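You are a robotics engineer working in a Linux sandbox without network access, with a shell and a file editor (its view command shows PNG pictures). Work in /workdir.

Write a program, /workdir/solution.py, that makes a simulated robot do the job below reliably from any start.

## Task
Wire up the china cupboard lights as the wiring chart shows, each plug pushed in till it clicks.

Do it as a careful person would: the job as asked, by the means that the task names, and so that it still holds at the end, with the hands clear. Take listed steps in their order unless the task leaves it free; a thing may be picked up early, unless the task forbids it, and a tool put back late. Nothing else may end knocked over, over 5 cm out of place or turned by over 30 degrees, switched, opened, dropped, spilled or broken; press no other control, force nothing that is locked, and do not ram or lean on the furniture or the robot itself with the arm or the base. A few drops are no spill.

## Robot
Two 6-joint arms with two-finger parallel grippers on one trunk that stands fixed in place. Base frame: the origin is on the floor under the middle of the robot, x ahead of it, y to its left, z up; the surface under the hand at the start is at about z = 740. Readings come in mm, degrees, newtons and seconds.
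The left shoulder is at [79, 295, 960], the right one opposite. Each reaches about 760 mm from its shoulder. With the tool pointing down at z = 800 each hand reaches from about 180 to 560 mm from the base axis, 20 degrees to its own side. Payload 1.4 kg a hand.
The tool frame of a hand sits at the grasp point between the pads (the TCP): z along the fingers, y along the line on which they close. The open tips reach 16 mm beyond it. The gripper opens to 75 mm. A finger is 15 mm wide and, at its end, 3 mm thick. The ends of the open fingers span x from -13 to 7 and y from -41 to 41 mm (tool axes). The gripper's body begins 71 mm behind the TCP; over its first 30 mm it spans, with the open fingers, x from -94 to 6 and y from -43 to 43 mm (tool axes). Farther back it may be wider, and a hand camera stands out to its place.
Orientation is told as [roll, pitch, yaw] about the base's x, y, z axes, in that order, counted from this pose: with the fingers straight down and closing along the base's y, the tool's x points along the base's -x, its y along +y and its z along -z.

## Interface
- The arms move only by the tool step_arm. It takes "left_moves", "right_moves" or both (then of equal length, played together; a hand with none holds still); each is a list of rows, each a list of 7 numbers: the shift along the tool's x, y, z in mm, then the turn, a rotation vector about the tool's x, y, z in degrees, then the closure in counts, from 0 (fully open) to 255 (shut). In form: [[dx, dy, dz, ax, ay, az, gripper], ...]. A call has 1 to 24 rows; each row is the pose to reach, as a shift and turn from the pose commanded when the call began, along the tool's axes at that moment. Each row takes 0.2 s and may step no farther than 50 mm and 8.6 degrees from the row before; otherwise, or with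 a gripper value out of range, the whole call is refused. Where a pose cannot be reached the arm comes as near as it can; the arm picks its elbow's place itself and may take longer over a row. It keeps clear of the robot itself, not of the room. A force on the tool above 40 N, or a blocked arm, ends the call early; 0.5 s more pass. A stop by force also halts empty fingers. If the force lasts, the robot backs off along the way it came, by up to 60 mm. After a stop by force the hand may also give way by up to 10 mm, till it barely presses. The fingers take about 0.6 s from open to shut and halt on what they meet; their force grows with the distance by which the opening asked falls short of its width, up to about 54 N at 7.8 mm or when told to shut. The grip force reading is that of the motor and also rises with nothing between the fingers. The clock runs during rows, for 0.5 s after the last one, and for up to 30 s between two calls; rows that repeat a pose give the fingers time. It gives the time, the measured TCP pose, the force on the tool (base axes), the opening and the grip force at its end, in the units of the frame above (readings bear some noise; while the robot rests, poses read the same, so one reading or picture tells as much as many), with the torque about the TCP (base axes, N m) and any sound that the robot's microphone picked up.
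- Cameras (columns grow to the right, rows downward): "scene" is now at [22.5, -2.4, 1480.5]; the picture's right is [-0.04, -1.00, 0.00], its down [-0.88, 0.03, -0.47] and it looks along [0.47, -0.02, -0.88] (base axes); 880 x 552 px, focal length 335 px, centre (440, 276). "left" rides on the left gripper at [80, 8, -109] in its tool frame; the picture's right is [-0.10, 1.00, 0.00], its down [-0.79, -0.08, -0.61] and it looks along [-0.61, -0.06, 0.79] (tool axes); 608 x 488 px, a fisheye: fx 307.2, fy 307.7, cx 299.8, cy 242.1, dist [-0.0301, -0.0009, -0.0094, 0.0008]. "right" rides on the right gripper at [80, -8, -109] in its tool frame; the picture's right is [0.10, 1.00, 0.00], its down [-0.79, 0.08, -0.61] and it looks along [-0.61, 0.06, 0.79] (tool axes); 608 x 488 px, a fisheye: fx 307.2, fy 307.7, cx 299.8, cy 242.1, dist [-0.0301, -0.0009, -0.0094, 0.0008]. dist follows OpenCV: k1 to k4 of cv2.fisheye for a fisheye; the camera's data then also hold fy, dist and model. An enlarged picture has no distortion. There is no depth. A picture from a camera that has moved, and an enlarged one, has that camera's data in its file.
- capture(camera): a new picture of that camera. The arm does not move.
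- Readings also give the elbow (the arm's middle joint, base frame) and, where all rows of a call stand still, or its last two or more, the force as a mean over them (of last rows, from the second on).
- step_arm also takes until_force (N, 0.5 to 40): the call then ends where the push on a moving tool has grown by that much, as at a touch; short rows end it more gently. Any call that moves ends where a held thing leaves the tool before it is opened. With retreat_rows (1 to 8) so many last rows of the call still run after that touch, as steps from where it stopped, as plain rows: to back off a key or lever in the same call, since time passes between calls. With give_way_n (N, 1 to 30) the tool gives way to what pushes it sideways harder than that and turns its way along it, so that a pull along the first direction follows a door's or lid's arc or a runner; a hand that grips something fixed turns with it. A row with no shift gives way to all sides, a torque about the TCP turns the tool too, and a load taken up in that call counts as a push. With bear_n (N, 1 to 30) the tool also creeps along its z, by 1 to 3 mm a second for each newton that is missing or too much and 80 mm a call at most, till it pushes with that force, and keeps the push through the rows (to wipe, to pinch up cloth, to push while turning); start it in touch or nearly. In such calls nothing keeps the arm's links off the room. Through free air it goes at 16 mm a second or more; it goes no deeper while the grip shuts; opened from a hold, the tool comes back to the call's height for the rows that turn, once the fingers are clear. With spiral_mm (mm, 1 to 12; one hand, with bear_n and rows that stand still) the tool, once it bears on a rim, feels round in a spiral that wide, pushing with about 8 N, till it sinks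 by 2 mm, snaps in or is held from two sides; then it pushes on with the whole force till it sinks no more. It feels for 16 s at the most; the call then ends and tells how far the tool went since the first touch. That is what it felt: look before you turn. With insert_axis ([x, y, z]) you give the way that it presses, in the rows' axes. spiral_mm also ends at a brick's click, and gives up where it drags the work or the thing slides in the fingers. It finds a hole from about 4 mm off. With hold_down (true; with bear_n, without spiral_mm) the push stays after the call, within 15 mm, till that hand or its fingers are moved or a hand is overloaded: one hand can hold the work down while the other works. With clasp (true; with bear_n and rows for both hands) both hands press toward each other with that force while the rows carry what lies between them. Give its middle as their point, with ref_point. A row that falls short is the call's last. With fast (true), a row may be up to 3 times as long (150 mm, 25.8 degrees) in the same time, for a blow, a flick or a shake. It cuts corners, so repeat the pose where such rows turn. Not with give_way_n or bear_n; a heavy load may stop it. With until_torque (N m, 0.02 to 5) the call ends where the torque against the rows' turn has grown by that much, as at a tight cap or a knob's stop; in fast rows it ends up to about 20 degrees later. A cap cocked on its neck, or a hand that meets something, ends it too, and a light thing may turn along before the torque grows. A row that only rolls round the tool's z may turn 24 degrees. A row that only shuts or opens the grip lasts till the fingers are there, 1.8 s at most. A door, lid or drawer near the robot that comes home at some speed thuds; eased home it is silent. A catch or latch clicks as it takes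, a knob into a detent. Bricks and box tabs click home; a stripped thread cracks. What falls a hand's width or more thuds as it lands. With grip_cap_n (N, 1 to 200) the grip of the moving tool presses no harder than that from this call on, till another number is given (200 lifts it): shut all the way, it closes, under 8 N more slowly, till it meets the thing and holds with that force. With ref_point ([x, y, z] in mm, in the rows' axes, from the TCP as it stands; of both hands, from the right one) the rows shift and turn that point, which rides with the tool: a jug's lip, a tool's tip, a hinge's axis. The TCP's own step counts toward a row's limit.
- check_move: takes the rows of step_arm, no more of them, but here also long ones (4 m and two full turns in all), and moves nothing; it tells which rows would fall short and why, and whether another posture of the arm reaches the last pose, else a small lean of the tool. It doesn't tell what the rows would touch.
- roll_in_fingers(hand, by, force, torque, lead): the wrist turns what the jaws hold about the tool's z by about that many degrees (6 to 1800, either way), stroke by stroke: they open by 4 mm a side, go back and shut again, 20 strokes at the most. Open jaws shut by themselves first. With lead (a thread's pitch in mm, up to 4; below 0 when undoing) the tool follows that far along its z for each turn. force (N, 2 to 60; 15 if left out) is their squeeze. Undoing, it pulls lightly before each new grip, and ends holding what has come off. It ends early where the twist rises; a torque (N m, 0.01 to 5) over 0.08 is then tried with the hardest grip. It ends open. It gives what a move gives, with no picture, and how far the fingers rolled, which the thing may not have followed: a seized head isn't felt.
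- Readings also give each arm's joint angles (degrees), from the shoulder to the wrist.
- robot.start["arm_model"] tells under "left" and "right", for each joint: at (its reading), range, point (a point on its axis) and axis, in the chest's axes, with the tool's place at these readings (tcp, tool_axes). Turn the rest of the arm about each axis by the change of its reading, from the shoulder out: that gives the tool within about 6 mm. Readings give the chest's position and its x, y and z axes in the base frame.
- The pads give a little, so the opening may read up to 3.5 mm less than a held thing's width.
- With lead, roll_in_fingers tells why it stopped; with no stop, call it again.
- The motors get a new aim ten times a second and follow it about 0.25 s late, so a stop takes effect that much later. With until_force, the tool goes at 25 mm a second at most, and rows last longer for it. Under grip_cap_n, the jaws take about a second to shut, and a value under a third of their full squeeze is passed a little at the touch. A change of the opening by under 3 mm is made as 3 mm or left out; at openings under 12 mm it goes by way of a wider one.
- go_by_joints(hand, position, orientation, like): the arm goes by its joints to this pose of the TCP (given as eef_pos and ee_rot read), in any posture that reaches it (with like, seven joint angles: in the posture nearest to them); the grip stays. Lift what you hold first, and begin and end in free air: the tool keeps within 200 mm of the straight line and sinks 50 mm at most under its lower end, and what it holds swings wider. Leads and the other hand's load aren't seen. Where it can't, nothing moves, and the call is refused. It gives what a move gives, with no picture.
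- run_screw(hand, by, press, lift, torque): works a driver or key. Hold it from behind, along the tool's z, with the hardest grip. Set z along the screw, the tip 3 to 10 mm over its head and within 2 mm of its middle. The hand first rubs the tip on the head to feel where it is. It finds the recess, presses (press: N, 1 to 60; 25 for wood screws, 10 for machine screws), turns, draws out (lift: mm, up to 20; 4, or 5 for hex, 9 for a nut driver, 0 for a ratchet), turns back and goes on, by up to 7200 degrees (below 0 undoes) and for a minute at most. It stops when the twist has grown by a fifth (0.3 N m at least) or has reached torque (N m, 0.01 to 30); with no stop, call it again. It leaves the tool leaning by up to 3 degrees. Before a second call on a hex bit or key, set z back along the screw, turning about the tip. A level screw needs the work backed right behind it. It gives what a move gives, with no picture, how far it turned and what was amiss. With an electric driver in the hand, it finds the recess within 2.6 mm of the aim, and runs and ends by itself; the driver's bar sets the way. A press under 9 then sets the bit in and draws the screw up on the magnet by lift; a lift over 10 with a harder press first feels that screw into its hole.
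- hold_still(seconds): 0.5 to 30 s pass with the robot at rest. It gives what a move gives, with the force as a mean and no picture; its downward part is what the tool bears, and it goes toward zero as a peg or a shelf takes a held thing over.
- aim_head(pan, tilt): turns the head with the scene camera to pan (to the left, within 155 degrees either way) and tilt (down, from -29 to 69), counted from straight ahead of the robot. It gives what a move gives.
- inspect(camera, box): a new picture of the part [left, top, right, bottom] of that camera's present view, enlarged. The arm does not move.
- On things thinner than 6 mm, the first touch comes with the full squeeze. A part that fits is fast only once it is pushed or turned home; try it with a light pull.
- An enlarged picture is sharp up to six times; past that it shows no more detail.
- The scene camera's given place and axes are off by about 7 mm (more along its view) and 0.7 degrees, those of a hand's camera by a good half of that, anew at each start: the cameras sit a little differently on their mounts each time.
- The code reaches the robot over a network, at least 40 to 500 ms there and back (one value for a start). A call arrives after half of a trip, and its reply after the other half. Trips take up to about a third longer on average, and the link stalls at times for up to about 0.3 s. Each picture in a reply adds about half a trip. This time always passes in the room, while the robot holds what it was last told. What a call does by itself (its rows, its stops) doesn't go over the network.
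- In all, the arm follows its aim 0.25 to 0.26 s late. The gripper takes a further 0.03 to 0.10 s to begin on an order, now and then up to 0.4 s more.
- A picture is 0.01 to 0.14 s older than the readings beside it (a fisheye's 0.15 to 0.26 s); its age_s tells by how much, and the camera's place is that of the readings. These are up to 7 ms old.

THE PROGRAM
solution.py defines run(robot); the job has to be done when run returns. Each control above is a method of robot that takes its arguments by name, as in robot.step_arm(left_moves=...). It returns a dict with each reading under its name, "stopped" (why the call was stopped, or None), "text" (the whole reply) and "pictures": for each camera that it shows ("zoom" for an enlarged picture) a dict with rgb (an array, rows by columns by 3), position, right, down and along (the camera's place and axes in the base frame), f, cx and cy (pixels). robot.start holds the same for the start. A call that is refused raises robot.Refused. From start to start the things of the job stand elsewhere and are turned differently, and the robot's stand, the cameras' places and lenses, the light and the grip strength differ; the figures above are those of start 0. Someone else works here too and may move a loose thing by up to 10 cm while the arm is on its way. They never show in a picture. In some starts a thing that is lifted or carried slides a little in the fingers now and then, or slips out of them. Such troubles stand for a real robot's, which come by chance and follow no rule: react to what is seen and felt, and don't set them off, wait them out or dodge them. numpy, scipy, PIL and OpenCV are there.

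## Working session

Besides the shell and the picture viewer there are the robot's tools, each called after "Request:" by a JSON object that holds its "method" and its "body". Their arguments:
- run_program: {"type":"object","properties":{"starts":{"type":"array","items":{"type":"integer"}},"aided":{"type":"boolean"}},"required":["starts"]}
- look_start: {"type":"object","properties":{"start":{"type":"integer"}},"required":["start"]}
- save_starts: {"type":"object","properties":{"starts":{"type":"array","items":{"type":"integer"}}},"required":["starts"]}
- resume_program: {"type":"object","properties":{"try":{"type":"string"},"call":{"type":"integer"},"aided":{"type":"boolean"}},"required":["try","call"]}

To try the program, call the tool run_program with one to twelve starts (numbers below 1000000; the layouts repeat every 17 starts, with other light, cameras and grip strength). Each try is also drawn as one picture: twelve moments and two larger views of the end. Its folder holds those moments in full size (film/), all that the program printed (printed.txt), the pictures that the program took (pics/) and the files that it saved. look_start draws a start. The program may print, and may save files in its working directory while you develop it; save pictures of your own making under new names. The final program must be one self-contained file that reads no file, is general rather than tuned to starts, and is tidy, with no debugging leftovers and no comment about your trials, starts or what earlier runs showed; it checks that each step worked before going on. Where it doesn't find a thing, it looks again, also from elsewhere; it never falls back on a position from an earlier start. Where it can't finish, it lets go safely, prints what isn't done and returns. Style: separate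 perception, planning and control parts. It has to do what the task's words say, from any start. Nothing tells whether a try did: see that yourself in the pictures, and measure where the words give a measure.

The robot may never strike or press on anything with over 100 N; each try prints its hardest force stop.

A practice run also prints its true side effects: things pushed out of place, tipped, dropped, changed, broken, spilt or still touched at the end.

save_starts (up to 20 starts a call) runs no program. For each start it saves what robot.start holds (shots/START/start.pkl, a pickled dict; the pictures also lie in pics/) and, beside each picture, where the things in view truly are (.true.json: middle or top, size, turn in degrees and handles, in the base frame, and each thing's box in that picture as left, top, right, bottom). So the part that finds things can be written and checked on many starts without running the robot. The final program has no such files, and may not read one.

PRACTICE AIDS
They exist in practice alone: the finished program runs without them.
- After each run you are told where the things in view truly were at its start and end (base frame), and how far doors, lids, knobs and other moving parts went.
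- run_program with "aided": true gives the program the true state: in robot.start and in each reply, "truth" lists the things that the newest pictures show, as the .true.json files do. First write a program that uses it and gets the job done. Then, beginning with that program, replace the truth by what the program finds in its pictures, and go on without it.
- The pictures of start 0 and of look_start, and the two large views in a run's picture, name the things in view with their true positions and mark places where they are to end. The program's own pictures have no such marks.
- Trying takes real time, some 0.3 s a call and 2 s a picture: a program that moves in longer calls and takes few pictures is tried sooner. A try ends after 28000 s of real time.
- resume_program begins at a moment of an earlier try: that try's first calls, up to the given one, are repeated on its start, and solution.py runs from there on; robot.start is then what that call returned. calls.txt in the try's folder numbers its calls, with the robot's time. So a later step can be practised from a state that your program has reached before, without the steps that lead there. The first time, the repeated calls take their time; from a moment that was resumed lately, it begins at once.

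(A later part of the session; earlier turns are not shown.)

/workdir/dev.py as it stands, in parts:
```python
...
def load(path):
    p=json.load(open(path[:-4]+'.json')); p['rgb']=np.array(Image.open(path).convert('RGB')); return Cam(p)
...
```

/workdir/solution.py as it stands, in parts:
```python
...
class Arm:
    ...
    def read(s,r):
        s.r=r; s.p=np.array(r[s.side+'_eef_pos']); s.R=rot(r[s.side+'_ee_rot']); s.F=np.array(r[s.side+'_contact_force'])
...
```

```bash
mkdir -p /workdir/parts && cd /workdir && cat > parts/a_head.py <<'EOF'
"""Wire up the china cupboard lights: five leads, ten plugs, each pushed home.

Lengths are in mm, angles in degrees, forces in N.  Most work is done in the row frame: its origin
is on the table under the middle of the splitter's front, x points into the units, y left, z up.
"""
import itertools
from collections import namedtuple
from dataclasses import dataclass, field
from functools import lru_cache

import cv2
import numpy as np
from PIL import Image, ImageDraw, ImageFont
from scipy import ndimage
from scipy.spatial.transform import Rotation

# ======================================================================================
# The parts and the wiring chart
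# ======================================================================================

Unit = namedtuple("Unit", "middle width ink name name_size sockets")
UNITS = {
    "supply": Unit(414.0, 115.0, +1, "POWER SUPPLY", (89.7, 8.7), {"OUT": -24.0}),
    "dimmer": Unit(278.0, 96.0, -1, "DIMMER", (56.5, 10.4), {"IN": 24.3, "OUT": -24.3}),
    "light A": Unit(156.0, 76.0, -1, "LIGHT", (41.0, 10.4), {"A": 0.0}),
    "splitter": Unit(0.0, 164.0, +1, "SPLITTER", (66.3, 10.4), {"IN": 58.5, "A": 19.5, "B": -19.5, "C": -58.5}),
    "light B": Unit(-166.0, 76.0, -1, "LIGHT", (41.0, 10.4), {"B": 0.0}),
    "light C": Unit(-293.0, 76.0, -1, "LIGHT", (41.0, 10.4), {"C": 0.0}),
}
UNIT_HEIGHT, UNIT_DEPTH = 68.0, 72.0
SOCKET_Z, SOCKET_LABEL_Z, NAME_Z = 36.6, 56.6, 7.5
SOCKET_RADIUS, SOCKET_RIM_RADIUS = 3.2, 3.8
SOCKET_LABEL_SIZE = {"IN": (17.0, 13.6), "OUT": (30.2, 10.6), "A": (13.2, 13.8), "B": (12.2, 13.6), "C": (12.7, 13.7)}
SOCKETS = {(unit, label): np.array([0.0, u.middle + offset, SOCKET_Z])
           for unit, u in UNITS.items() for label, offset in u.sockets.items()}

EOF
cat > parts/b_geom.py <<'EOF'

# ======================================================================================
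# Geometry
# ======================================================================================

X, Y, Z = np.eye(3)
FINGERS_DOWN = np.diag([-1.0, 1.0, -1.0])


def unit(v):
    return v / (np.linalg.norm(v, axis=-1, keepdims=True) + 1e-12)


def turn(vector):
    """Rotation matrix of a rotation vector in degrees."""
    return Rotation.from_rotvec(vector, degrees=True).as_matrix()


def turn_vector(matrix):
    return Rotation.from_matrix(matrix).as_rotvec(degrees=True)


def tool_rotation(roll, pitch, yaw):
    return Rotation.from_euler("xyz", [roll, pitch, yaw], degrees=True).as_matrix() @ FINGERS_DOWN


def heading(yaw):
    return np.array([np.cos(np.radians(yaw)), np.sin(np.radians(yaw)), 0.0])


def yaw_of(direction):
    return float(np.degrees(np.arctan2(direction[1], direction[0])))


def wrap(angle):
    return (angle + 180.0) % 360.0 - 180.0


class Pose:
    """A rigid transform: the place p and the axes R of one frame in another."""

    def __init__(self, p, R):
        self.p, self.R = np.array(p, float), np.array(R, float)

    def __call__(self, points):
        return np.asarray(points, float) @ self.R.T + self.p

    def __matmul__(self, other):
        return Pose(self(other.p), self.R @ other.R)

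    def inverse(self):
        return Pose(-self.R.T @ self.p, self.R.T)

    def shifted(self, shift):
        return Pose(self.p + shift, self.R)

    def turned(self, vector, pivot):
        R = turn(vector)
        return Pose(pivot + R @ (self.p - pivot), R @ self.R)


class Picture:
    """An image with its lens; points and rays are in the camera's own axes."""

    def __init__(self, data):
        self.rgb = np.asarray(data["rgb"], np.float32)
        u, _, v = np.linalg.svd(np.array([data["right"], data["down"], data["along"]], float).T)
        self.stated_pose = Pose(data["position"], u @ v)
        self.focal = np.array([data["f"], data.get("fy", data["f"])], float)
        self.centre = np.array([data["cx"], data["cy"]], float) - 0.5
        self.size = np.array(self.rgb.shape[1::-1])
        self.fisheye = np.array(data["dist"], float) if data.get("model") == "fisheye" else None

    def _stretch(self, angle):
        return np.polyval([*self.fisheye[::-1], 1.0], angle ** 2)

    def pixels(self, points):
        points = np.asarray(points, float)
        if self.fisheye is None:
            flat = points[..., :2] / np.maximum(points[..., 2:], 1e-3)
        else:
            angle = np.arctan2(np.linalg.norm(points[..., :2], axis=-1), points[..., 2])
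            flat = unit(points[..., :2]) * (angle * self._stretch(np.minimum(angle, 1.3)))[..., None]
        return flat * self.focal + self.centre

    def rays(self, pixels):
        flat = (np.asarray(pixels, float) - self.centre) / self.focal
        if self.fisheye is None:
            return unit(np.concatenate([flat, np.ones_like(flat[..., :1])], -1))
        angle = radius = np.linalg.norm(flat, axis=-1, keepdims=True)
        for _ in range(6):
            angle = radius / self._stretch(angle)
        return np.concatenate([unit(flat) * np.sin(angle), np.cos(angle)], -1)

    def shows(self, pixels, margin=2.0):
        inside = np.all((pixels >= margin) & (pixels <= self.size - 1 - margin), axis=-1)
        if self.fisheye is not None:
            inside &= np.linalg.norm((pixels - self.centre) / self.focal, axis=-1) < 1.0
        return inside

    def sample(self, pixels, image=None):
        """Values at an array of pixel places shaped rows x columns x 2."""
        pixels = np.clip(pixels, -1e4, 1e4).astype(np.float32)
        return cv2.remap(self.rgb if image is None else image, pixels[..., 0], pixels[..., 1],
                         cv2.INTER_LINEAR, borderMode=cv2.BORDER_REPLICATE)

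EOF
cat > parts/c_row.py <<'EOF'

# ======================================================================================
# Perception: where a camera is, from the labels and sockets on the units' fronts
# ======================================================================================

Landmark = namedtuple("Landmark", "text place size ink")
Sighting = namedtuple("Sighting", "landmark ray noise score")


def list_landmarks():
    marks = []
    for u in UNITS.values():
        marks.append(Landmark(u.name, (0.0, u.middle, NAME_Z), u.name_size, u.ink))
        for label, offset in u.sockets.items():
            marks.append(Landmark(label, (0.0, u.middle + offset, SOCKET_LABEL_Z), SOCKET_LABEL_SIZE[label], u.ink))
            ringed = u is UNITS["supply"]
            marks.append(Landmark("ring" if ringed else "hole", (0.0, u.middle + offset, SOCKET_Z),
                                  (2 * SOCKET_RIM_RADIUS,) * 2, +1 if ringed else -1))
    return marks


LANDMARKS = list_landmarks()


@lru_cache(maxsize=None)
def landmark_drawing(text, size, ink, scale):
    """How a landmark looks from straight ahead, at scale mm a pixel, with a plain margin round it."""
    fine = scale / 4
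    half = [4 * int(np.ceil((s / 2 + 2.0) / scale)) for s in size]
    if text in ("hole", "ring"):
        rows, columns = np.mgrid[-half[1]:half[1], -half[0]:half[0]] + 0.5
        radius = np.hypot(rows, columns) * fine
        canvas = radius < SOCKET_RADIUS if text == "hole" else (radius > SOCKET_RADIUS) & (radius < SOCKET_RIM_RADIUS)
    else:
        font, x = ImageFont.load_default(100), 20.0
        sheet = Image.new("L", (130 * len(text) + 40, 160))
        for letter in text:
            ImageDraw.Draw(sheet).text((x, 20), letter, font=font, fill=255, stroke_width=3)
            x += font.getlength(letter) + 2
        inked = [round(s / fine / 2) for s in size]
        word = np.asarray(sheet.crop(sheet.getbbox()).resize([2 * n for n in inked], Image.BOX)) / 255.0
        canvas = np.pad(word, [(half[1] - inked[1],) * 2, (half[0] - inked[0],) * 2])
    small = cv2.resize(canvas.astype(np.float32), None, fx=0.25, fy=0.25, interpolation=cv2.INTER_AREA)
    return ink * cv2.GaussianBlur(small, (0, 0), 0.8)


def peaks(response, count, least):
    """The highest local maxima inside a response map, as (score, column, row) to a part of a pixel."""
    top = (response == ndimage.maximum_filter(response, 7)) & (response > least)
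    top[[0, -1]] = top[:, [0, -1]] = False
    found = []
    for row, column in sorted(np.argwhere(top), key=lambda at: -response[tuple(at)])[:count]:
        place = []
        for a, b, c in (response[row, column - 1:column + 2], response[row - 1:row + 2, column]):
            place.append(0.5 * (a - c) / min(a - 2 * b + c, -1e-6))
        found.append((float(response[row, column]), column + place[0], row + place[1]))
    return found


def sight_landmark(picture, hidden, camera, mark, reach, count):
    """Matches of one landmark within reach (sideways, up and down) of where this camera pose puts it."""
    to_camera = camera.inverse()
    middle = to_camera(mark.place)
    distance = np.linalg.norm(middle)
    if middle[2] < 0.3 * distance or -camera.p[0] < 0.3 * distance:
        return []
    if not picture.shows(picture.pixels(middle), -max(reach) * picture.focal[0] / distance):
        return []
    grain = distance / picture.focal[0]
    scale = 1.0 if max(reach) > 12 else 0.5 if grain > 0.25 else 0.25
    drawing = landmark_drawing(mark.text, mark.size, mark.ink, scale)
    extra = np.ceil(np.array(reach) / scale).astype(int)
    height, width = drawing.shape[0] + 2 * extra[1], drawing.shape[1] + 2 * extra[0]
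    rows, columns = np.mgrid[:height, :width] - np.array([height - 1, width - 1])[:, None, None] / 2
    pixels = picture.pixels(to_camera(mark.place - scale * (columns[..., None] * Y + rows[..., None] * Z)))
    grey = picture.sample(pixels).mean(axis=2)
    grey = cv2.GaussianBlur(grey, (0, 0), 0.6)
    seen = picture.shows(pixels)
    if hidden is not None:
        seen &= picture.sample(pixels, hidden) < 0.1
    if seen.sum() < 0.3 * drawing.size:
        return []
    share, mask = 1.0, None
    if max(reach) <= 3:
        mask = ndimage.minimum_filter(seen, 2 * extra[::-1] + 1)[extra[1]:-extra[1], extra[0]:-extra[0]]
        share = (np.abs(drawing) * mask).sum() / np.abs(drawing).sum()
        if share < 0.45:
            return []
        mask = mask.astype(np.float32)
    else:
        grey[~seen] = np.median(grey[seen])
    response = np.nan_to_num(cv2.matchTemplate(grey, drawing, cv2.TM_CCOEFF_NORMED, mask=mask), posinf=0, neginf=0)
    found = []
    for score, column, row in peaks(response, count, 0.5):
        place = mark.place - scale * ((column - extra[0]) * Y + (row - extra[1]) * Z)
        blur = np.hypot(0.2 * grain, 0.12) * (1 + 4 * max(0.0, 0.8 - score)) / share ** 2
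        found.append(Sighting(mark, unit(to_camera(place)), (blur + 0.06 * min(max(reach), 25)) / distance, score))
    return found


def sighting_equations(sightings, camera, pivot):
    """Residuals (n x 2) and their Jacobians (n x 2 x 6) for a shift and a turn of the camera about the pivot."""
    places = np.array([s.landmark.place for s in sightings])
    rays = np.array([s.ray for s in sightings])
    noise = np.array([s.noise for s in sightings])[:, None]

    def residuals(pose):
        expected = unit(pose.inverse()(places))
        return 2 * (rays[:, :2] / (1 + rays[:, 2:]) - expected[:, :2] / (1 + expected[:, 2:])) / noise

    here = residuals(camera)
    steps = [camera.turned(step[3:], pivot).shifted(step[:3]) for step in 0.01 * np.eye(6)]
    return here, np.stack([(here - residuals(pose)) / 0.01 for pose in steps], axis=-1)


def agreeing_sightings(sightings, camera, pivot, offset, spread):
    """The largest set of sightings that one camera pose explains, grown from each of the best in turn."""
    residual, jacobian = sighting_equations(sightings, camera, pivot)
    marks = np.array([LANDMARKS.index(s.landmark) for s in sightings])
    worth = np.array([(s.score - 0.4) * (1.0 if len(s.landmark.text) == 1 or s.landmark.text.islower() else 1.5)
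                      for s in sightings])
    best, best_worth = [], 0.0
    for seed in np.argsort(-worth)[:25]:
        step, cover, chosen, total = -offset, np.diag(spread ** 2), [], 0.0
        free = np.ones(len(sightings), bool)
        while free.any():
            miss = residual - jacobian @ step
            inverse = np.linalg.inv(jacobian @ cover @ jacobian.transpose(0, 2, 1) + np.eye(2))
            distance = np.einsum("ni,nij,nj->n", miss, inverse, miss)
            free &= distance < 14
            gain = np.where(free, worth - 0.015 * distance, -1.0)
            k = np.argmax(gain + 0.03 * np.log(np.linalg.det(inverse)) * free - 9 * ~free) if chosen else seed
            if not free[k]:
                break
            blend = cover @ jacobian[k].T @ inverse[k]
            step, cover = step + blend @ miss[k], cover - blend @ jacobian[k] @ cover
            chosen.append(sightings[k])
            total += gain[k]
            free &= marks != marks[k]
        if total > best_worth:
            best, best_worth = chosen, total
    return best


def locate_camera(pictures, guess, pivot, spread, reach, masks=None, taken=()):
    """Pose in the row frame of the camera that took these pictures from one place.

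    spread: how far the guess may be off, as a shift and a turn about the pivot.  masks: what hides the
    row in each picture.  taken: sockets with a plug in them.  Gives (pose, covariance, sightings) or None.
    """
    spread = np.array(spread, float)
    covered = [tuple(SOCKETS[s]) for s in taken]
    marks = [m for m in LANDMARKS if m.place not in covered]
    camera, offset = guess, np.zeros(6)
    for window, count in ((reach, 4), ((8, 8), 2), ((2.5, 2.5), 1), ((1.2, 1.2), 1)):
        sightings = [s for picture, hidden in zip(pictures, masks or [None] * len(pictures)) for m in marks
                     for s in sight_landmark(picture, hidden, camera, m, window, count)]
        if sightings and count > 1:
            sightings = agreeing_sightings(sightings, camera, pivot + offset[:3], offset, spread)
        if len(sightings) < 3:
            return None
        for _ in range(6):
            residual, jacobian = sighting_equations(sightings, camera, pivot + offset[:3])
            weight = 1 / (1 + (residual ** 2).sum(axis=1) / 6)
            normal = np.einsum("n,nij,nik->jk", weight, jacobian, jacobian) + np.diag(spread ** -2.0)
            offset = offset + np.linalg.solve(normal, np.einsum("n,nij,ni->j", weight, jacobian, residual)
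                                              - offset / spread ** 2)
            camera = guess.turned(offset[3:], pivot).shifted(offset[:3])
    good = [s for s, w in zip(sightings, weight) if w > 0.35]
    if len({s.landmark for s in good}) < 4:
        return None
    return camera, np.linalg.inv(normal), good

EOF
cat > lib.py <<'EOF'
import glob,json,os,pickle
for f in sorted(glob.glob('/workdir/parts/[a-y]_*.py')): exec(compile(open(f).read(),f,'exec'))
np.set_printoptions(precision=2,suppress=True,linewidth=170)
def P(path):
    d=json.load(open(path[:-4]+'.json')); d['rgb']=np.array(Image.open(path).convert('RGB')); return Picture(d)
def save(a,f='tmp/a.png'): Image.fromarray(np.clip(a,0,255).astype(np.uint8)).save(f)
EOF
cat > t_row.py <<'EOF'
from lib import *
import time
out={}
for s in [0,1,2,3,5,6,7,8,9,10,11,12]:
    pics=[P(f) for f in sorted(glob.glob(f'runs/005_start{s}/pics/*zoom.png'))]
    t=time.time()
    row=Pose([530,-80,740],np.eye(3))
    g=row.inverse()@pics[0].stated_pose
    r=locate_camera(pics,g,g.p,[60,120,8,.6,.6,3],(200,110))
    if r is None: print(s,'fail'); continue
    cam,cov,good=r
    rb=pics[0].stated_pose@cam.inverse()
    print(s,rb.p,turn_vector(rb.R),len(good),np.sqrt(np.diag(cov)),round(time.time()-t,1),[p.focal[0] for p in pics])
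    out[s]=(cam,good)
EOF
python3 t_row.py
```

```text
0 [481.35   6.72 767.89] [-0.01 -1.46 -0.31] 35 [2.02 0.77 1.3  0.04 0.17 0.03] 1.0 [np.float64(1358.9), np.float64(1369.0), np.float64(1400.1)]
1 [524.94  -0.48 776.32] [-0.54 -1.41  0.15] 34 [2.09 0.83 1.47 0.04 0.18 0.03] 0.9 [np.float64(1379.0), np.float64(1389.3), np.float64(1410.3)]
2 [ 531.22 -145.2   751.1 ] [ 0.17 -0.84 -0.21] 36 [2.17 0.88 1.52 0.05 0.18 0.03] 0.9 [np.float64(1345.5), np.float64(1308.2), np.float64(1272.8)]
3 [ 525.89 -129.93  756.9 ] [ 0.05 -0.78  0.37] 39 [2.1  0.8  1.49 0.04 0.17 0.03] 1.0 [np.float64(1091.7), np.float64(1193.0), np.float64(1300.2)]
5 [ 512.89 -125.31  747.31] [0.75 0.02 0.26] 42 [2.06 0.79 1.44 0.04 0.17 0.03] 1.0 [np.float64(1089.7), np.float64(1188.3), np.float64(1306.4)]
6 [477.71 -70.93 743.18] [ 0.73 -0.58  0.65] 45 [2.01 0.74 1.29 0.04 0.16 0.03] 1.0 [np.float64(1022.7), np.float64(1138.9), np.float64(1260.6)]
7 [509.9  -74.22 780.13] [ 0.16 -0.89  0.23] 33 [2.16 0.89 1.55 0.05 0.18 0.04] 0.9 [np.float64(1279.7), np.float64(1324.5), np.float64(1362.6)]
8 [455.83 -87.47 759.14] [-0.39  0.11  0.73] 39 [1.94 0.77 1.27 0.04 0.16 0.03] 0.9 [np.float64(1274.0), np.float64(1221.9), np.float64(1167.3)]
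9 [510.78 -84.38 757.94] [ 0.22 -0.34 -0.48] 36 [2.08 0.84 1.44 0.04 0.17 0.03] 0.9 [np.float64(1358.5), np.float64(1376.5), np.float64(1394.9)]
10 [542.84 -84.45 770.41] [ 0.06 -1.84 -0.21] 39 [2.14 0.87 1.51 0.05 0.18 0.03] 0.9 [np.float64(1207.3), np.float64(1263.1), np.float64(1332.4)]
11 [ 525.77 -131.79  761.88] [ 0.41 -1.11 -0.03] 40 [2.13 0.8  1.5  0.04 0.18 0.03] 1.0 [np.float64(1061.1), np.float64(1169.3), np.float64(1302.0)]
12 [530.68 -84.17 752.07] [ 0.29 -1.03  0.32] 39 [2.17 0.9  1.48 0.05 0.17 0.03] 0.9 [np.float64(1301.0), np.float64(1236.0), np.float64(1166.0)]
```

```bash
cd /workdir && python3 -c "
from lib import *
def crop(f,b,k):
    a=np.array(Image.open(f).convert('RGB').crop(b).resize(((b[2]-b[0])*k,(b[3]-b[1])*k),Image.BICUBIC)); return 255*(a/255.)**.8
a=crop('runs/006_start4/pics/020_zoom.png',(270,0,500,310),3)
b=crop('runs/006_start4/pics/080_zoom.png',(270,0,500,310),3)
p=P('runs/004_start4/pics/002_zoom.png')
c=np.array([466,-14+48,746.5]); c=np.array([475.,34,746.5])
h=heading(-10); l=np.cross(Z,h)
r,cc=np.mgrid[:930,:400]
g=c+(465-r)[...,None]*.08*h+(200-cc)[...,None]*.08*l
o=p.sample(p.pixels(p.stated_pose.inverse()(g)))
o[::25]*=.8; o[:,::25]*=.8
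save(np.hstack([a,b,o])); print(P('runs/006_start4/pics/080_zoom.png').focal,P('runs/006_start4/pics/080_zoom.png').centre)
"
```

```text
[1653.6 1653.6] [358.7 286.7]
```

View /workdir/tmp/a.png

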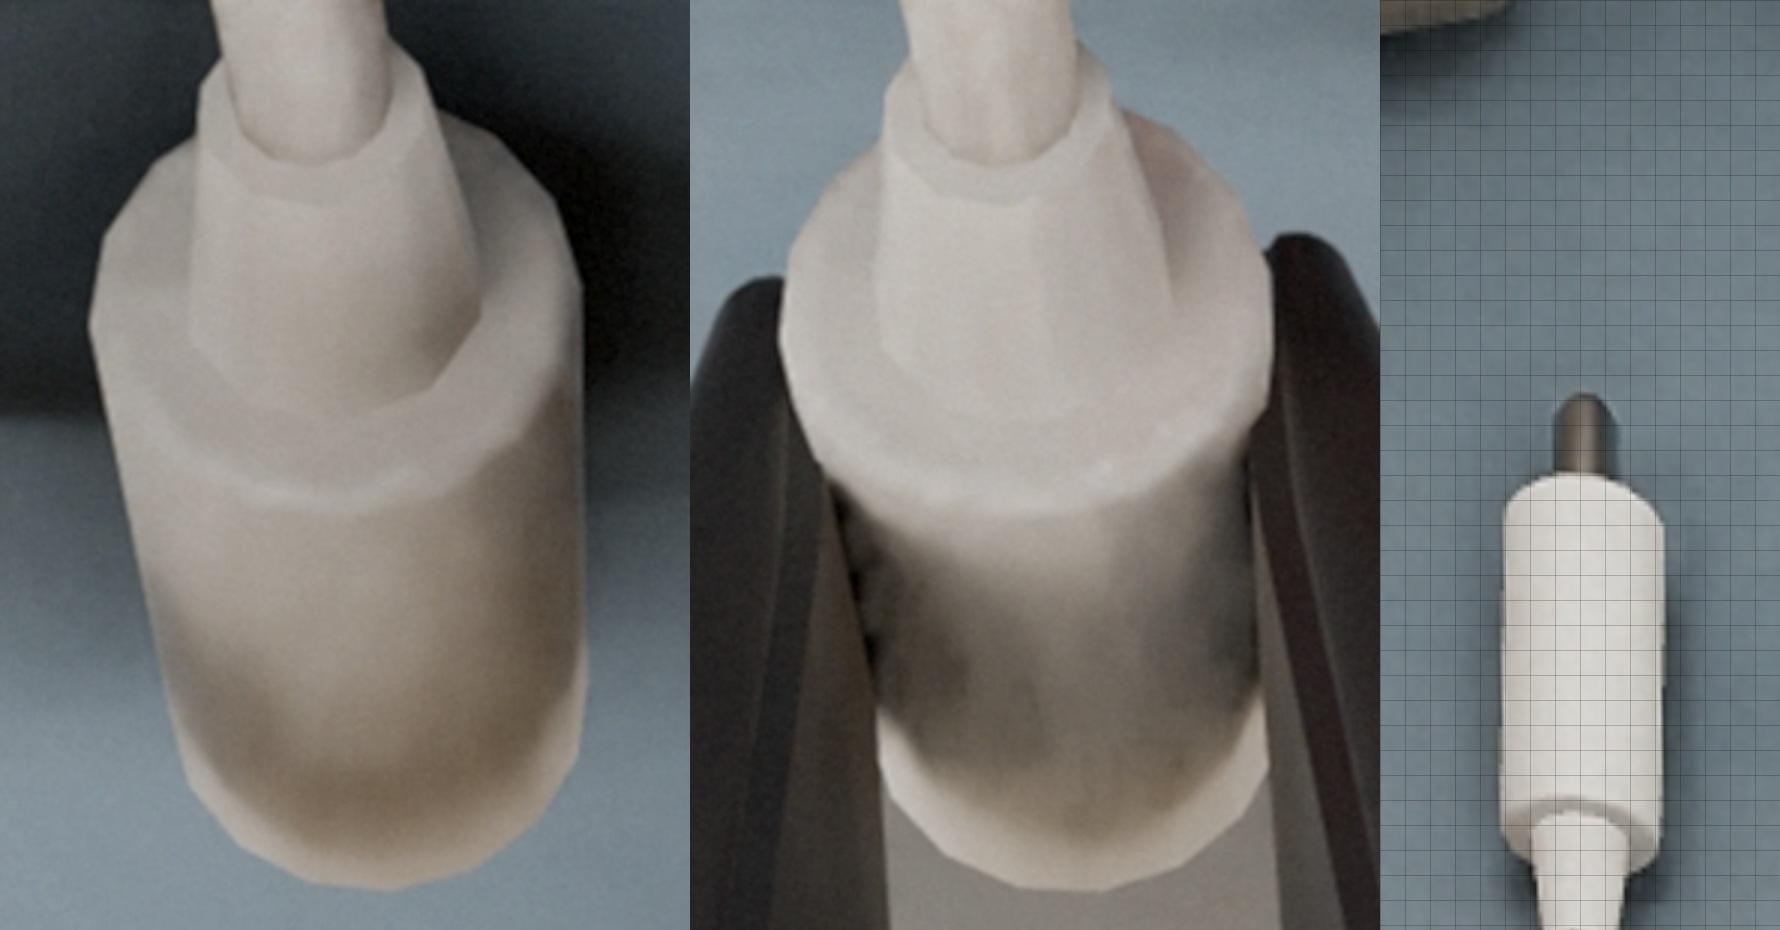

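```bash
cd /workdir && cat >> parts/a_head.py <<'EOF'
PLUG_RADIUS, PLUG_LENGTH, PLUG_CHAMFER = 6.45, 26.0, 0.6
PIN_RADIUS, PIN_LENGTH = 2.7, 9.5
SLEEVE_RADII, SLEEVE_LENGTH = (4.0, 2.9), 10.0
CORD_RADIUS, CORD_LENGTH = 2.0, 345.0
COLOURS = ("red", "blue", "white")

EOF
cat > parts/d_table.py <<'EOF'

# ======================================================================================
# Perception: plugs and cords on the table
# ======================================================================================

@dataclass
class LoosePlug:
    colour: str
    middle: np.ndarray
    yaw: float
    score: float

    @property
    def tail(self):
        return self.middle - (PLUG_LENGTH / 2 + SLEEVE_LENGTH) * heading(self.yaw)


def behind_units(points):
    """Which of these points lie in or behind a unit."""
    beside = np.min([np.abs(points[..., 1] - u.middle) - u.width / 2 for u in UNITS.values()], axis=0)
    return (points[..., 0] > 12) | ((points[..., 0] > -1.5) & (beside < 12))


class TopView:
    """The table as seen from straight above, at the height of a lying plug's axis, 1 mm a pixel."""

    def __init__(self, pictures, camera, low, high, masks=None):
        self.camera, self.corner = camera, np.array(low, float)
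        xs, ys = np.mgrid[low[0]:high[0], low[1]:high[1]]
        points = np.stack([xs, ys, np.full(xs.shape, PLUG_RADIUS)], -1)
        self.rgb, depth = np.zeros(points.shape, np.float32), np.zeros(xs.shape)
        for picture, hidden in zip(pictures, masks or [None] * len(pictures)):
            pixels = picture.pixels(camera.inverse()(points))
            inside = np.minimum(pixels, picture.size - pixels).min(axis=-1) * picture.shows(pixels)
            if hidden is not None:
                inside *= picture.sample(pixels, hidden) < 0.1
            better = inside > depth
            self.rgb[better], depth[better] = picture.sample(pixels)[better], inside[better]
        on_table = points + (points - camera.p) * (PLUG_RADIUS / max(camera.p[2] - PLUG_RADIUS, 1.0))
        self.seen = (depth > 0) & ~behind_units(on_table)
        self._classify()

    def _classify(self):
        """Tell the table top and the three colours of lead apart, by how each pixel differs from the table."""
        logs = np.log(cv2.GaussianBlur(self.rgb, (0, 0), 0.6) + 6)
        blueness, greenness = logs[..., 2] - logs[..., 0], logs[..., 1] - (logs[..., 0] + logs[..., 2]) / 2
        bluish = self.seen & (blueness > 0.1)
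        sample = bluish if bluish.sum() > 0.1 * self.seen.sum() else self.seen
        if not sample.any():
            sample = ~sample
        blueness, greenness = blueness - np.median(blueness[sample]), greenness - np.median(greenness[sample])
        plain = self.seen & (np.abs(blueness) < 0.13) & (np.abs(greenness) < 0.06)
        weight = cv2.GaussianBlur(plain.astype(np.float32), (0, 0), 12) + 1e-3
        level = cv2.GaussianBlur(logs[..., 0] * plain, (0, 0), 12) + 1e-3 * np.median(logs[..., 0][sample])
        lighter = logs[..., 0] - level / weight

        def above(value, start, full):
            return np.clip((value - start) / (full - start), 0, 1)

        neutral = above(blueness, -0.95, -0.8) * above(greenness, -0.16, -0.1)
        self.masks = {"red": above(-greenness, 0.14, 0.3) * above(-blueness, 0.5, 0.9),
                      "blue": above(blueness, 0.25, 0.65),
                      "white": above(lighter, 0.1, 0.4) * above(-blueness, 0.1, 0.25) * neutral}
        self.masks = {colour: (mask * self.seen).astype(np.float32) for colour, mask in self.masks.items()}
        self.pins = (above(-lighter, 0.0, 0.3) * above(-blueness, 0.08, 0.25) * self.seen).astype(np.float32)
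        self.plain = plain

    def at(self, image, points):
        """Values of a map at points of the table; nought outside it."""
        places = np.moveaxis(np.asarray(points)[..., :2] - self.corner, -1, 0)
        return ndimage.map_coordinates(image, places, order=1, output=np.float32)

    def plugs(self, colour):
        """The plugs of a colour, best first: thick spots of it that have a plug's outline."""
        mask = self.masks[colour]
        thick = cv2.filter2D(mask, -1, disc(5.5) / disc(5.5).sum(), borderType=cv2.BORDER_CONSTANT)
        found = []
        while thick.max() > 0.7 and len(found) < 40:
            spot = np.unravel_index(np.argmax(thick), thick.shape)
            plug = self._fit_plug(colour, np.array([*(spot + self.corner), PLUG_RADIUS]))
            found.append(plug)
            cv2.circle(thick, (int(spot[1]), int(spot[0])), 9, 0, -1)
        kept = []
        for plug in sorted(found, key=lambda p: -p.score):
            if plug.score > 0.5 and all(np.linalg.norm(plug.middle - k.middle) > 10 and not
                                        (abs(np.cross(heading(k.yaw), plug.middle - k.middle)[2]) < 7
                                         and np.linalg.norm(plug.middle - k.middle) < 27) for k in kept):
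                kept.append(plug)
        return kept

    def _fit_plug(self, colour, spot):
        half, reach = 46, 13
        slant = tuple(np.round((spot - self.camera.p)[:2] / (self.camera.p[2] - PLUG_RADIUS), 1))
        offsets = np.moveaxis(np.mgrid[-half:half + 1, -half:half + 1], 0, -1)
        colour_patch, pin_patch, seen = (self.at(image, spot[:2] + offsets) for image in
                                         (self.masks[colour], self.pins, self.seen.astype(np.float32)))
        colour_patch += 0.35 * (1 - seen)

        def best_at(yaw):
            body, pin = plug_drawing(yaw % 360, slant, half - reach)
            response = (cv2.matchTemplate(colour_patch, body, cv2.TM_CCORR)
                        + cv2.matchTemplate(pin_patch, pin, cv2.TM_CCORR))
            score, column, row = (peaks(response, 1, 0.0) or [(0.0, reach, reach)])[0]
            return score, yaw, row, column

        coarse = max(best_at(yaw) for yaw in range(0, 360, 12))
        score, yaw, row, column = max(best_at(coarse[1] + change) for change in range(-8, 9, 2))
        return LoosePlug(colour, spot + [row - reach, column - reach, 0.0], wrap(yaw), score)


def disc(radius):
    n = int(radius)
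    return (np.hypot(*np.mgrid[-n:n + 1, -n:n + 1]) <= radius).astype(np.float32)


@lru_cache(maxsize=4000)
def plug_drawing(yaw, slant, half):
    """Weights that answer to a lying plug's colour and to its pin in a top view taken along this slant."""
    axis = heading(yaw)
    angles = np.linspace(0, 2 * np.pi, 24, endpoint=False)[:, None]
    ring = np.cos(angles) * np.cross(Z, axis) + np.sin(angles) * Z

    def solid(*circles):
        points = np.vstack([along * axis + radius * ring for along, radius in circles])
        flat = (points[:, :2] + points[:, 2:] * np.array(slant) + half + 0.5) * 4 - 0.5
        canvas = np.zeros((8 * half + 4,) * 2, np.uint8)
        cv2.fillConvexPoly(canvas, cv2.convexHull(np.round(flat[:, ::-1]).astype(np.int32)), 1)
        return cv2.resize(canvas.astype(np.float32), None, fx=0.25, fy=0.25, interpolation=cv2.INTER_AREA)

    end = PLUG_LENGTH / 2
    body = solid((-end, PLUG_RADIUS), (end, PLUG_RADIUS))
    sleeve = np.maximum(solid((-end, SLEEVE_RADII[0]), (-end - SLEEVE_LENGTH, SLEEVE_RADII[1])) - body, 0)
    cord = solid((-end, CORD_RADIUS + 2), (-end - SLEEVE_LENGTH - 12, CORD_RADIUS + 2))
    pin = np.maximum(solid((end, PIN_RADIUS), (end + PIN_LENGTH - 1, PIN_RADIUS)) - body, 0)
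    around = cv2.dilate(np.maximum(body + sleeve, pin), disc(4.5).astype(np.uint8)) - np.maximum(body + sleeve, cord)
    around = np.maximum(around, 0)
    weights = 0.8 * body / body.sum() + 0.2 * sleeve / max(sleeve.sum(), 10) - 0.9 * around / around.sum()
    return weights.astype(np.float32), (0.12 * pin / max(pin.sum(), 15)).astype(np.float32)

EOF
cat > t_tab.py <<'EOF'
from lib import *
import time
rows=[]
for s in [0,1,2,3,5,6,7,8,9,10,11,12]:
    pics=[P(f) for f in sorted(glob.glob(f'runs/005_start{s}/pics/*zoom.png'))]
    row=Pose([530,-80,740],np.eye(3))
    g=row.inverse()@pics[0].stated_pose
    cam,cov,good=locate_camera(pics,g,g.p,[60,120,15,.6,.6,3],(200,110))
    t=time.time()
    tv=TopView(pics,cam,(-300,-460),(20,580))
    pl=[p for c in COLOURS for p in tv.plugs(c)]
    t=time.time()-t
    tr=[x for x in json.load(open(f'shots/{s}/pics/000_scene.true.json'))['things'] if 'plug' in x['name']]
    rb=pics[0].stated_pose@cam.inverse()
    T=np.array([x['centre'] for x in tr]); A=[];B=[];dy=[]
    for p in pl:
        q=rb(p.middle); k=np.argmin(np.linalg.norm((T-q)[:,:2],axis=1))
        if np.linalg.norm((T[k]-q)[:2])<26: A.append(p.middle[:2]);B.append(T[k,:2]); dy.append(wrap(p.yaw-tr[k]['yaw']-90))
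    A=np.array(A)@[1,1j];B=np.array(B)@[1,1j]
    c=np.linalg.lstsq(np.c_[A,np.ones(len(A))],B,rcond=None)[0]
    print(s,len(pl),len(A),'scale %.4f rot %.2f'%(abs(c[0]),np.degrees(np.angle(c[0]))),np.round(c[1],1),'res %.1f'%np.abs(A*c[0]+c[1]-B).max(),'yaw',np.array(dy).astype(int),np.array([p.score for p in pl]),round(t,1))
    if s in(2,9,11,12):
        m=np.stack([tv.masks['red']+tv.masks['white'],tv.masks['white']+tv.pins*.6,tv.masks['blue']+tv.masks['white']],-1)*255+tv.plain[...,None]*30
        rows.append(m[::-1,::-1])
save(np.vstack([np.hstack(rows[:2]),np.hstack(rows[2:])]))
EOF
python3 t_tab.py
```

```text
0 11 10 scale 1.0265 rot -0.02 (485+10.2j) res 1.3 yaw [ 0  1  0  0  1 -1  1 -2  1  1] [0.91 0.89 0.94 0.94 0.91 0.89 0.85 0.83 0.82 0.81 0.66] 1.6
1 7 6 scale 1.0260 rot -0.10 (534.9+9.9j) res 0.6 yaw [ 0  1  0  0  1 -1] [0.86 0.85 0.95 0.93 0.72 0.68 0.66] 1.0
2 11 10 scale 1.0274 rot -0.01 (535.4-140.1j) res 1.0 yaw [-1  1 -1  1  2  0 -1  1  2  2] [0.85 0.84 0.92 0.92 0.78 0.76 0.75 0.75 0.75 0.74 0.66] 1.4
3 11 10 scale 1.0264 rot 0.00 (534.6-140j) res 1.3 yaw [0 0 1 1 2 0 2 1 1 1] [0.93 0.92 0.96 0.96 0.75 0.75 0.71 0.71 0.7  0.68 0.66] 1.5
5 11 6 scale 1.0263 rot -0.04 (534.9-140.1j) res 0.9 yaw [-2  1  1 -1  0  0] [0.92 0.92 0.95 0.94 0.92 0.91 0.9  0.89 0.85 0.83 0.73] 1.5
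6 12 9 scale 0.9868 rot -0.24 (481.3-82.5j) res 26.3 yaw [ 0  0  0  1  0  0  1  2 -1] [0.93 0.91 0.95 0.94 0.89 0.88 0.88 0.87 0.84 0.84 0.63 0.51] 1.6
7 11 4 scale 1.0248 rot 0.22 (535.5-89.1j) res 0.7 yaw [-1 -1  0  0] [0.95 0.93 0.92 0.9  0.91 0.9  0.84 0.84 0.82 0.81 0.68] 1.4
8 11 3 scale 1.0279 rot 0.09 (484.6-89.4j) res 0.4 yaw [-1  1  1] [0.93 0.92 0.95 0.92 0.89 0.84 0.82 0.77 0.77 0.77 0.67] 1.4
9 11 8 scale 1.0258 rot 0.05 (535.1-89.9j) res 0.6 yaw [-1 -1  1  1  0  0  0  0] [0.93 0.93 0.94 0.93 0.88 0.88 0.84 0.82 0.81 0.78 0.68] 1.5
10 11 10 scale 1.0267 rot 0.09 (535.1-89.9j) res 1.3 yaw [ 1 -1  1 -1  1  1 -1 -1  1  1] [0.94 0.93 0.9  0.89 0.88 0.87 0.79 0.79 0.76 0.75 0.65] 1.5
11 11 10 scale 1.0273 rot 0.04 (534.7-140j) res 1.3 yaw [ 0  0 -1  1  1  1  0  0 -1 -1] [0.92 0.91 0.94 0.94 0.83 0.81 0.74 0.73 0.73 0.72 0.71] 1.5
12 11 10 scale 1.0265 rot 0.04 (535.2-89.8j) res 0.7 yaw [ 1 -1 -1  1  0  0  0  0  0 -1] [0.93 0.91 0.94 0.93 0.86 0.83 0.75 0.74 0.74 0.74 0.65] 1.5
```

View /workdir/tmp/a.png

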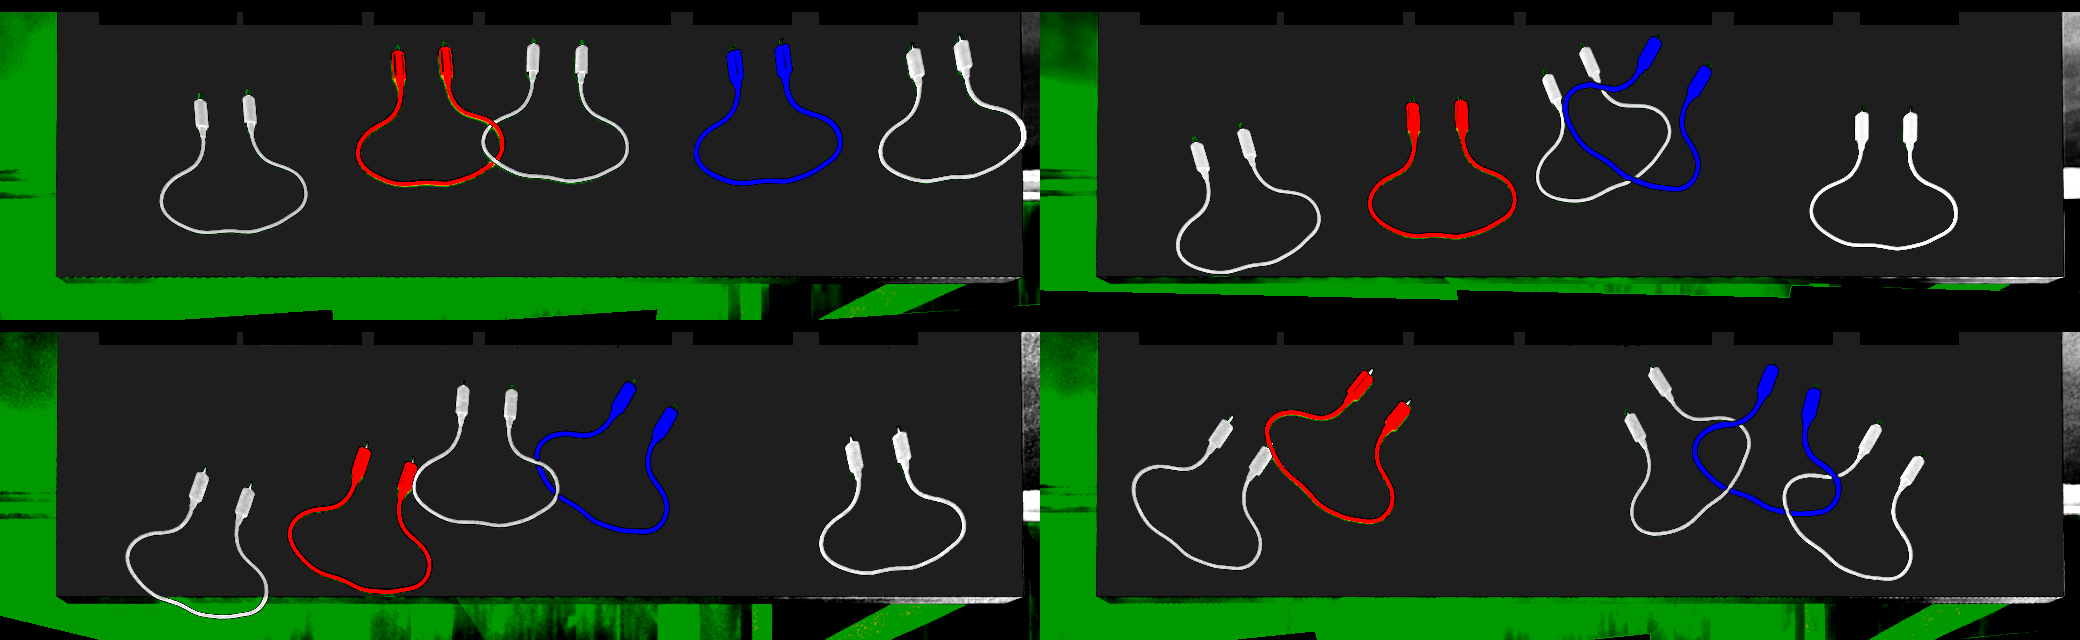

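```bash
cd /workdir && python3 - <<'EOF'
import re
s=open('parts/a_head.py').read()
a=s.index('UNITS = {'); b=s.index('SOCKETS = {')
s=s[:a]+'''UNITS = {
    "supply": Unit(425.0, 120.0, +1, "POWER SUPPLY", (92.0, 8.9), {"OUT": -25.0}),
    "dimmer": Unit(285.0, 100.0, -1, "DIMMER", (58.0, 10.7), {"IN": 25.0, "OUT": -25.0}),
    "light A": Unit(160.0, 80.0, -1, "LIGHT", (42.0, 10.7), {"A": 0.0}),
    "splitter": Unit(0.0, 170.0, +1, "SPLITTER", (68.0, 10.7), {"IN": 60.0, "A": 20.0, "B": -20.0, "C": -60.0}),
    "light B": Unit(-170.0, 80.0, -1, "LIGHT", (42.0, 10.7), {"B": 0.0}),
    "light C": Unit(-300.0, 80.0, -1, "LIGHT", (42.0, 10.7), {"C": 0.0}),
}
UNIT_HEIGHT, UNIT_DEPTH = 70.0, 75.0
SOCKET_Z, SOCKET_LABEL_Z, NAME_Z = 38.0, 58.5, 8.0
SOCKET_RADIUS, SOCKET_RIM_RADIUS = 3.3, 3.9
SOCKET_LABEL_SIZE = {"IN": (17.4, 14.0), "OUT": (31.0, 10.9), "A": (13.5, 14.0), "B": (12.5, 14.0), "C": (13.0, 14.2)}
'''+s[b:]
open('parts/a_head.py','w').write(s)
EOF
cat > parts/e_hand.py <<'EOF'

# ======================================================================================
# Perception: the hand's own fingers, and the plug between them
# ======================================================================================

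FINGERTIP = np.array([6.5, 1.2, 16.0])
FINGER_PARTS = (
    [(7.5, 0, 17), (7.5, 3.5, 17), (-6, 0, 17), (-6, 3.5, 17), (10, 0, -12), (10, 10, -12), (-27, 0, -12), (-27, 10, -12)],
    [(10, 0, -12), (10, 10, -12), (-27, 0, -12), (-27, 10, -12), (14, 0, -62), (14, 39, -55), (-70, 0, -50), (-70, 36, -50)],
)
PALM = [(x, y, z) for x in (14, -95) for y in (-60, 60) for z in (-55, -110)]


def hand_mask(picture, mount, opening):
    """Where the hand hides the room in its own camera's picture; mount is the camera's pose on the tool."""
    mask = np.zeros(picture.rgb.shape[:2], np.uint8)
    parts = [(np.array(part) + [0, opening / 2 - 0.6, 0]) * [1, side, 1] for part in FINGER_PARTS for side in (-1, 1)]
    for corners in parts + [np.array(PALM, float)]:
        steps = np.linspace(0, 1, 7)[:, None]
        points = np.vstack([a + steps * (b - a) for a, b in itertools.combinations(corners, 2)])
        points = mount.inverse()(points)
        pixels = picture.pixels(points[points[:, 2] > 10])
        cv2.fillConvexPoly(mask, cv2.convexHull(np.round(pixels).astype(np.int32)), 1)
    return mask.astype(np.float32)

EOF
cat > t_hand.py <<'EOF'
from lib import *
import time
L=pickle.load(open('runs/004_start4/log.pkl','rb'))
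row=Pose([535,-90,740],np.eye(3))
ims=[];obs=[]
for i,(tag,c,p,r) in enumerate(L):
    if c not in('left','right'): continue
    pics=[Picture(p),Picture(L[i+1][2])]
    tool=Pose(r[c+'_eef_pos'],tool_rotation(*r[c+'_ee_rot'])); mount=tool.inverse()@pics[0].stated_pose
    g=row.inverse()@pics[0].stated_pose; piv=row.inverse()(tool.p)
    masks=[hand_mask(q,mount,r[c+'_gripper_width']) for q in pics]
    t=time.time()
    res=locate_camera(pics,g,piv,[8,8,8,4,4,4],(40,35),masks)
    if res is None: print(tag,piv,'fail')
    else:
        cam,cov,good=res
        tt=cam@mount.inverse()
        rs,_=sighting_equations(good,cam,piv)
        print(tag,piv,tt.p-piv,turn_vector(cam.R@g.R.T),len(good),np.sqrt(np.diag(cov)),'rms %.2f'%rs.std(),round(time.time()-t,1))
    if i>=len(L)-7:
        for q,m in zip(pics,masks):
            im=q.rgb*1.3+m[...,None]*[50,0,0]; im=np.pad(im,((0,608-im.shape[0]),(0,0),(0,0))); ims.append(im)
save(np.hstack([ims[0],ims[-2],ims[-1]]))
EOF
python3 t_hand.py
```

```text
left [ -5.3 499.5  82.1] [ 0.26 -2.11 -1.84] [-0.56  1.33  1.72] 9 [0.84 0.57 0.62 0.11 0.38 0.13] rms 0.91 0.1
left [ -4.  454.7  92. ] [ 0.39  5.98 -1.08] [0.25 1.32 2.45] 10 [0.9  0.24 0.58 0.15 0.35 0.2 ] rms 0.87 0.1
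left [-19.9 280.5  76.5] [ 4.19  0.9  -3.15] [0.24 1.65 1.4 ] 23 [0.28 0.09 0.13 0.03 0.35 0.04] rms 1.38 0.2
left [-62.8 153.9  58.2] [ 3.32 -1.57 -4.03] [0.21 2.16 0.85] 13 [0.25 0.14 0.52 0.03 0.49 0.04] rms 1.05 0.2
right [-168.5 -296.3   62.9] [ 6.78 -3.62  7.94] [-1.03 -1.22  1.29] 16 [0.95 0.5  1.85 0.05 0.66 0.16] rms 1.49 0.1
right [-141.8 -177.8   61.1] [ 7.45 -0.34  7.96] [ 0.13 -0.6   1.48] 15 [0.67 0.33 1.38 0.05 0.57 0.13] rms 1.36 0.2
right [-116.4  -71.7   61.4] [6.27 1.24 6.87] [ 0.82 -0.03  1.64] 14 [0.43 0.18 1.11 0.03 0.58 0.05] rms 1.13 0.2
right [-89.6  35.1  61.2] [4.21 1.63 1.  ] [ 0.99 -0.66  1.62] 18 [0.23 0.16 0.67 0.03 0.44 0.04] rms 1.33 0.2
right [-65.2 132.2  61.2] [4.07 3.84 0.3 ] [ 1.18 -0.28  1.57] 14 [0.25 0.15 0.49 0.03 0.45 0.05] rms 1.14 0.2
side [-131.7  221.4  133.9] [-5.78 -0.38 -1.15] [0.83 0.81 1.74] 19 [0.83 0.31 1.05 0.09 0.38 0.11] rms 1.27 0.1
own [-135.1   30.7   91.1] [ 5.    4.1  -6.44] [ 1.76 -1.66  1.77] 12 [0.48 0.64 1.08 0.06 0.48 0.08] rms 1.09 0.2
```

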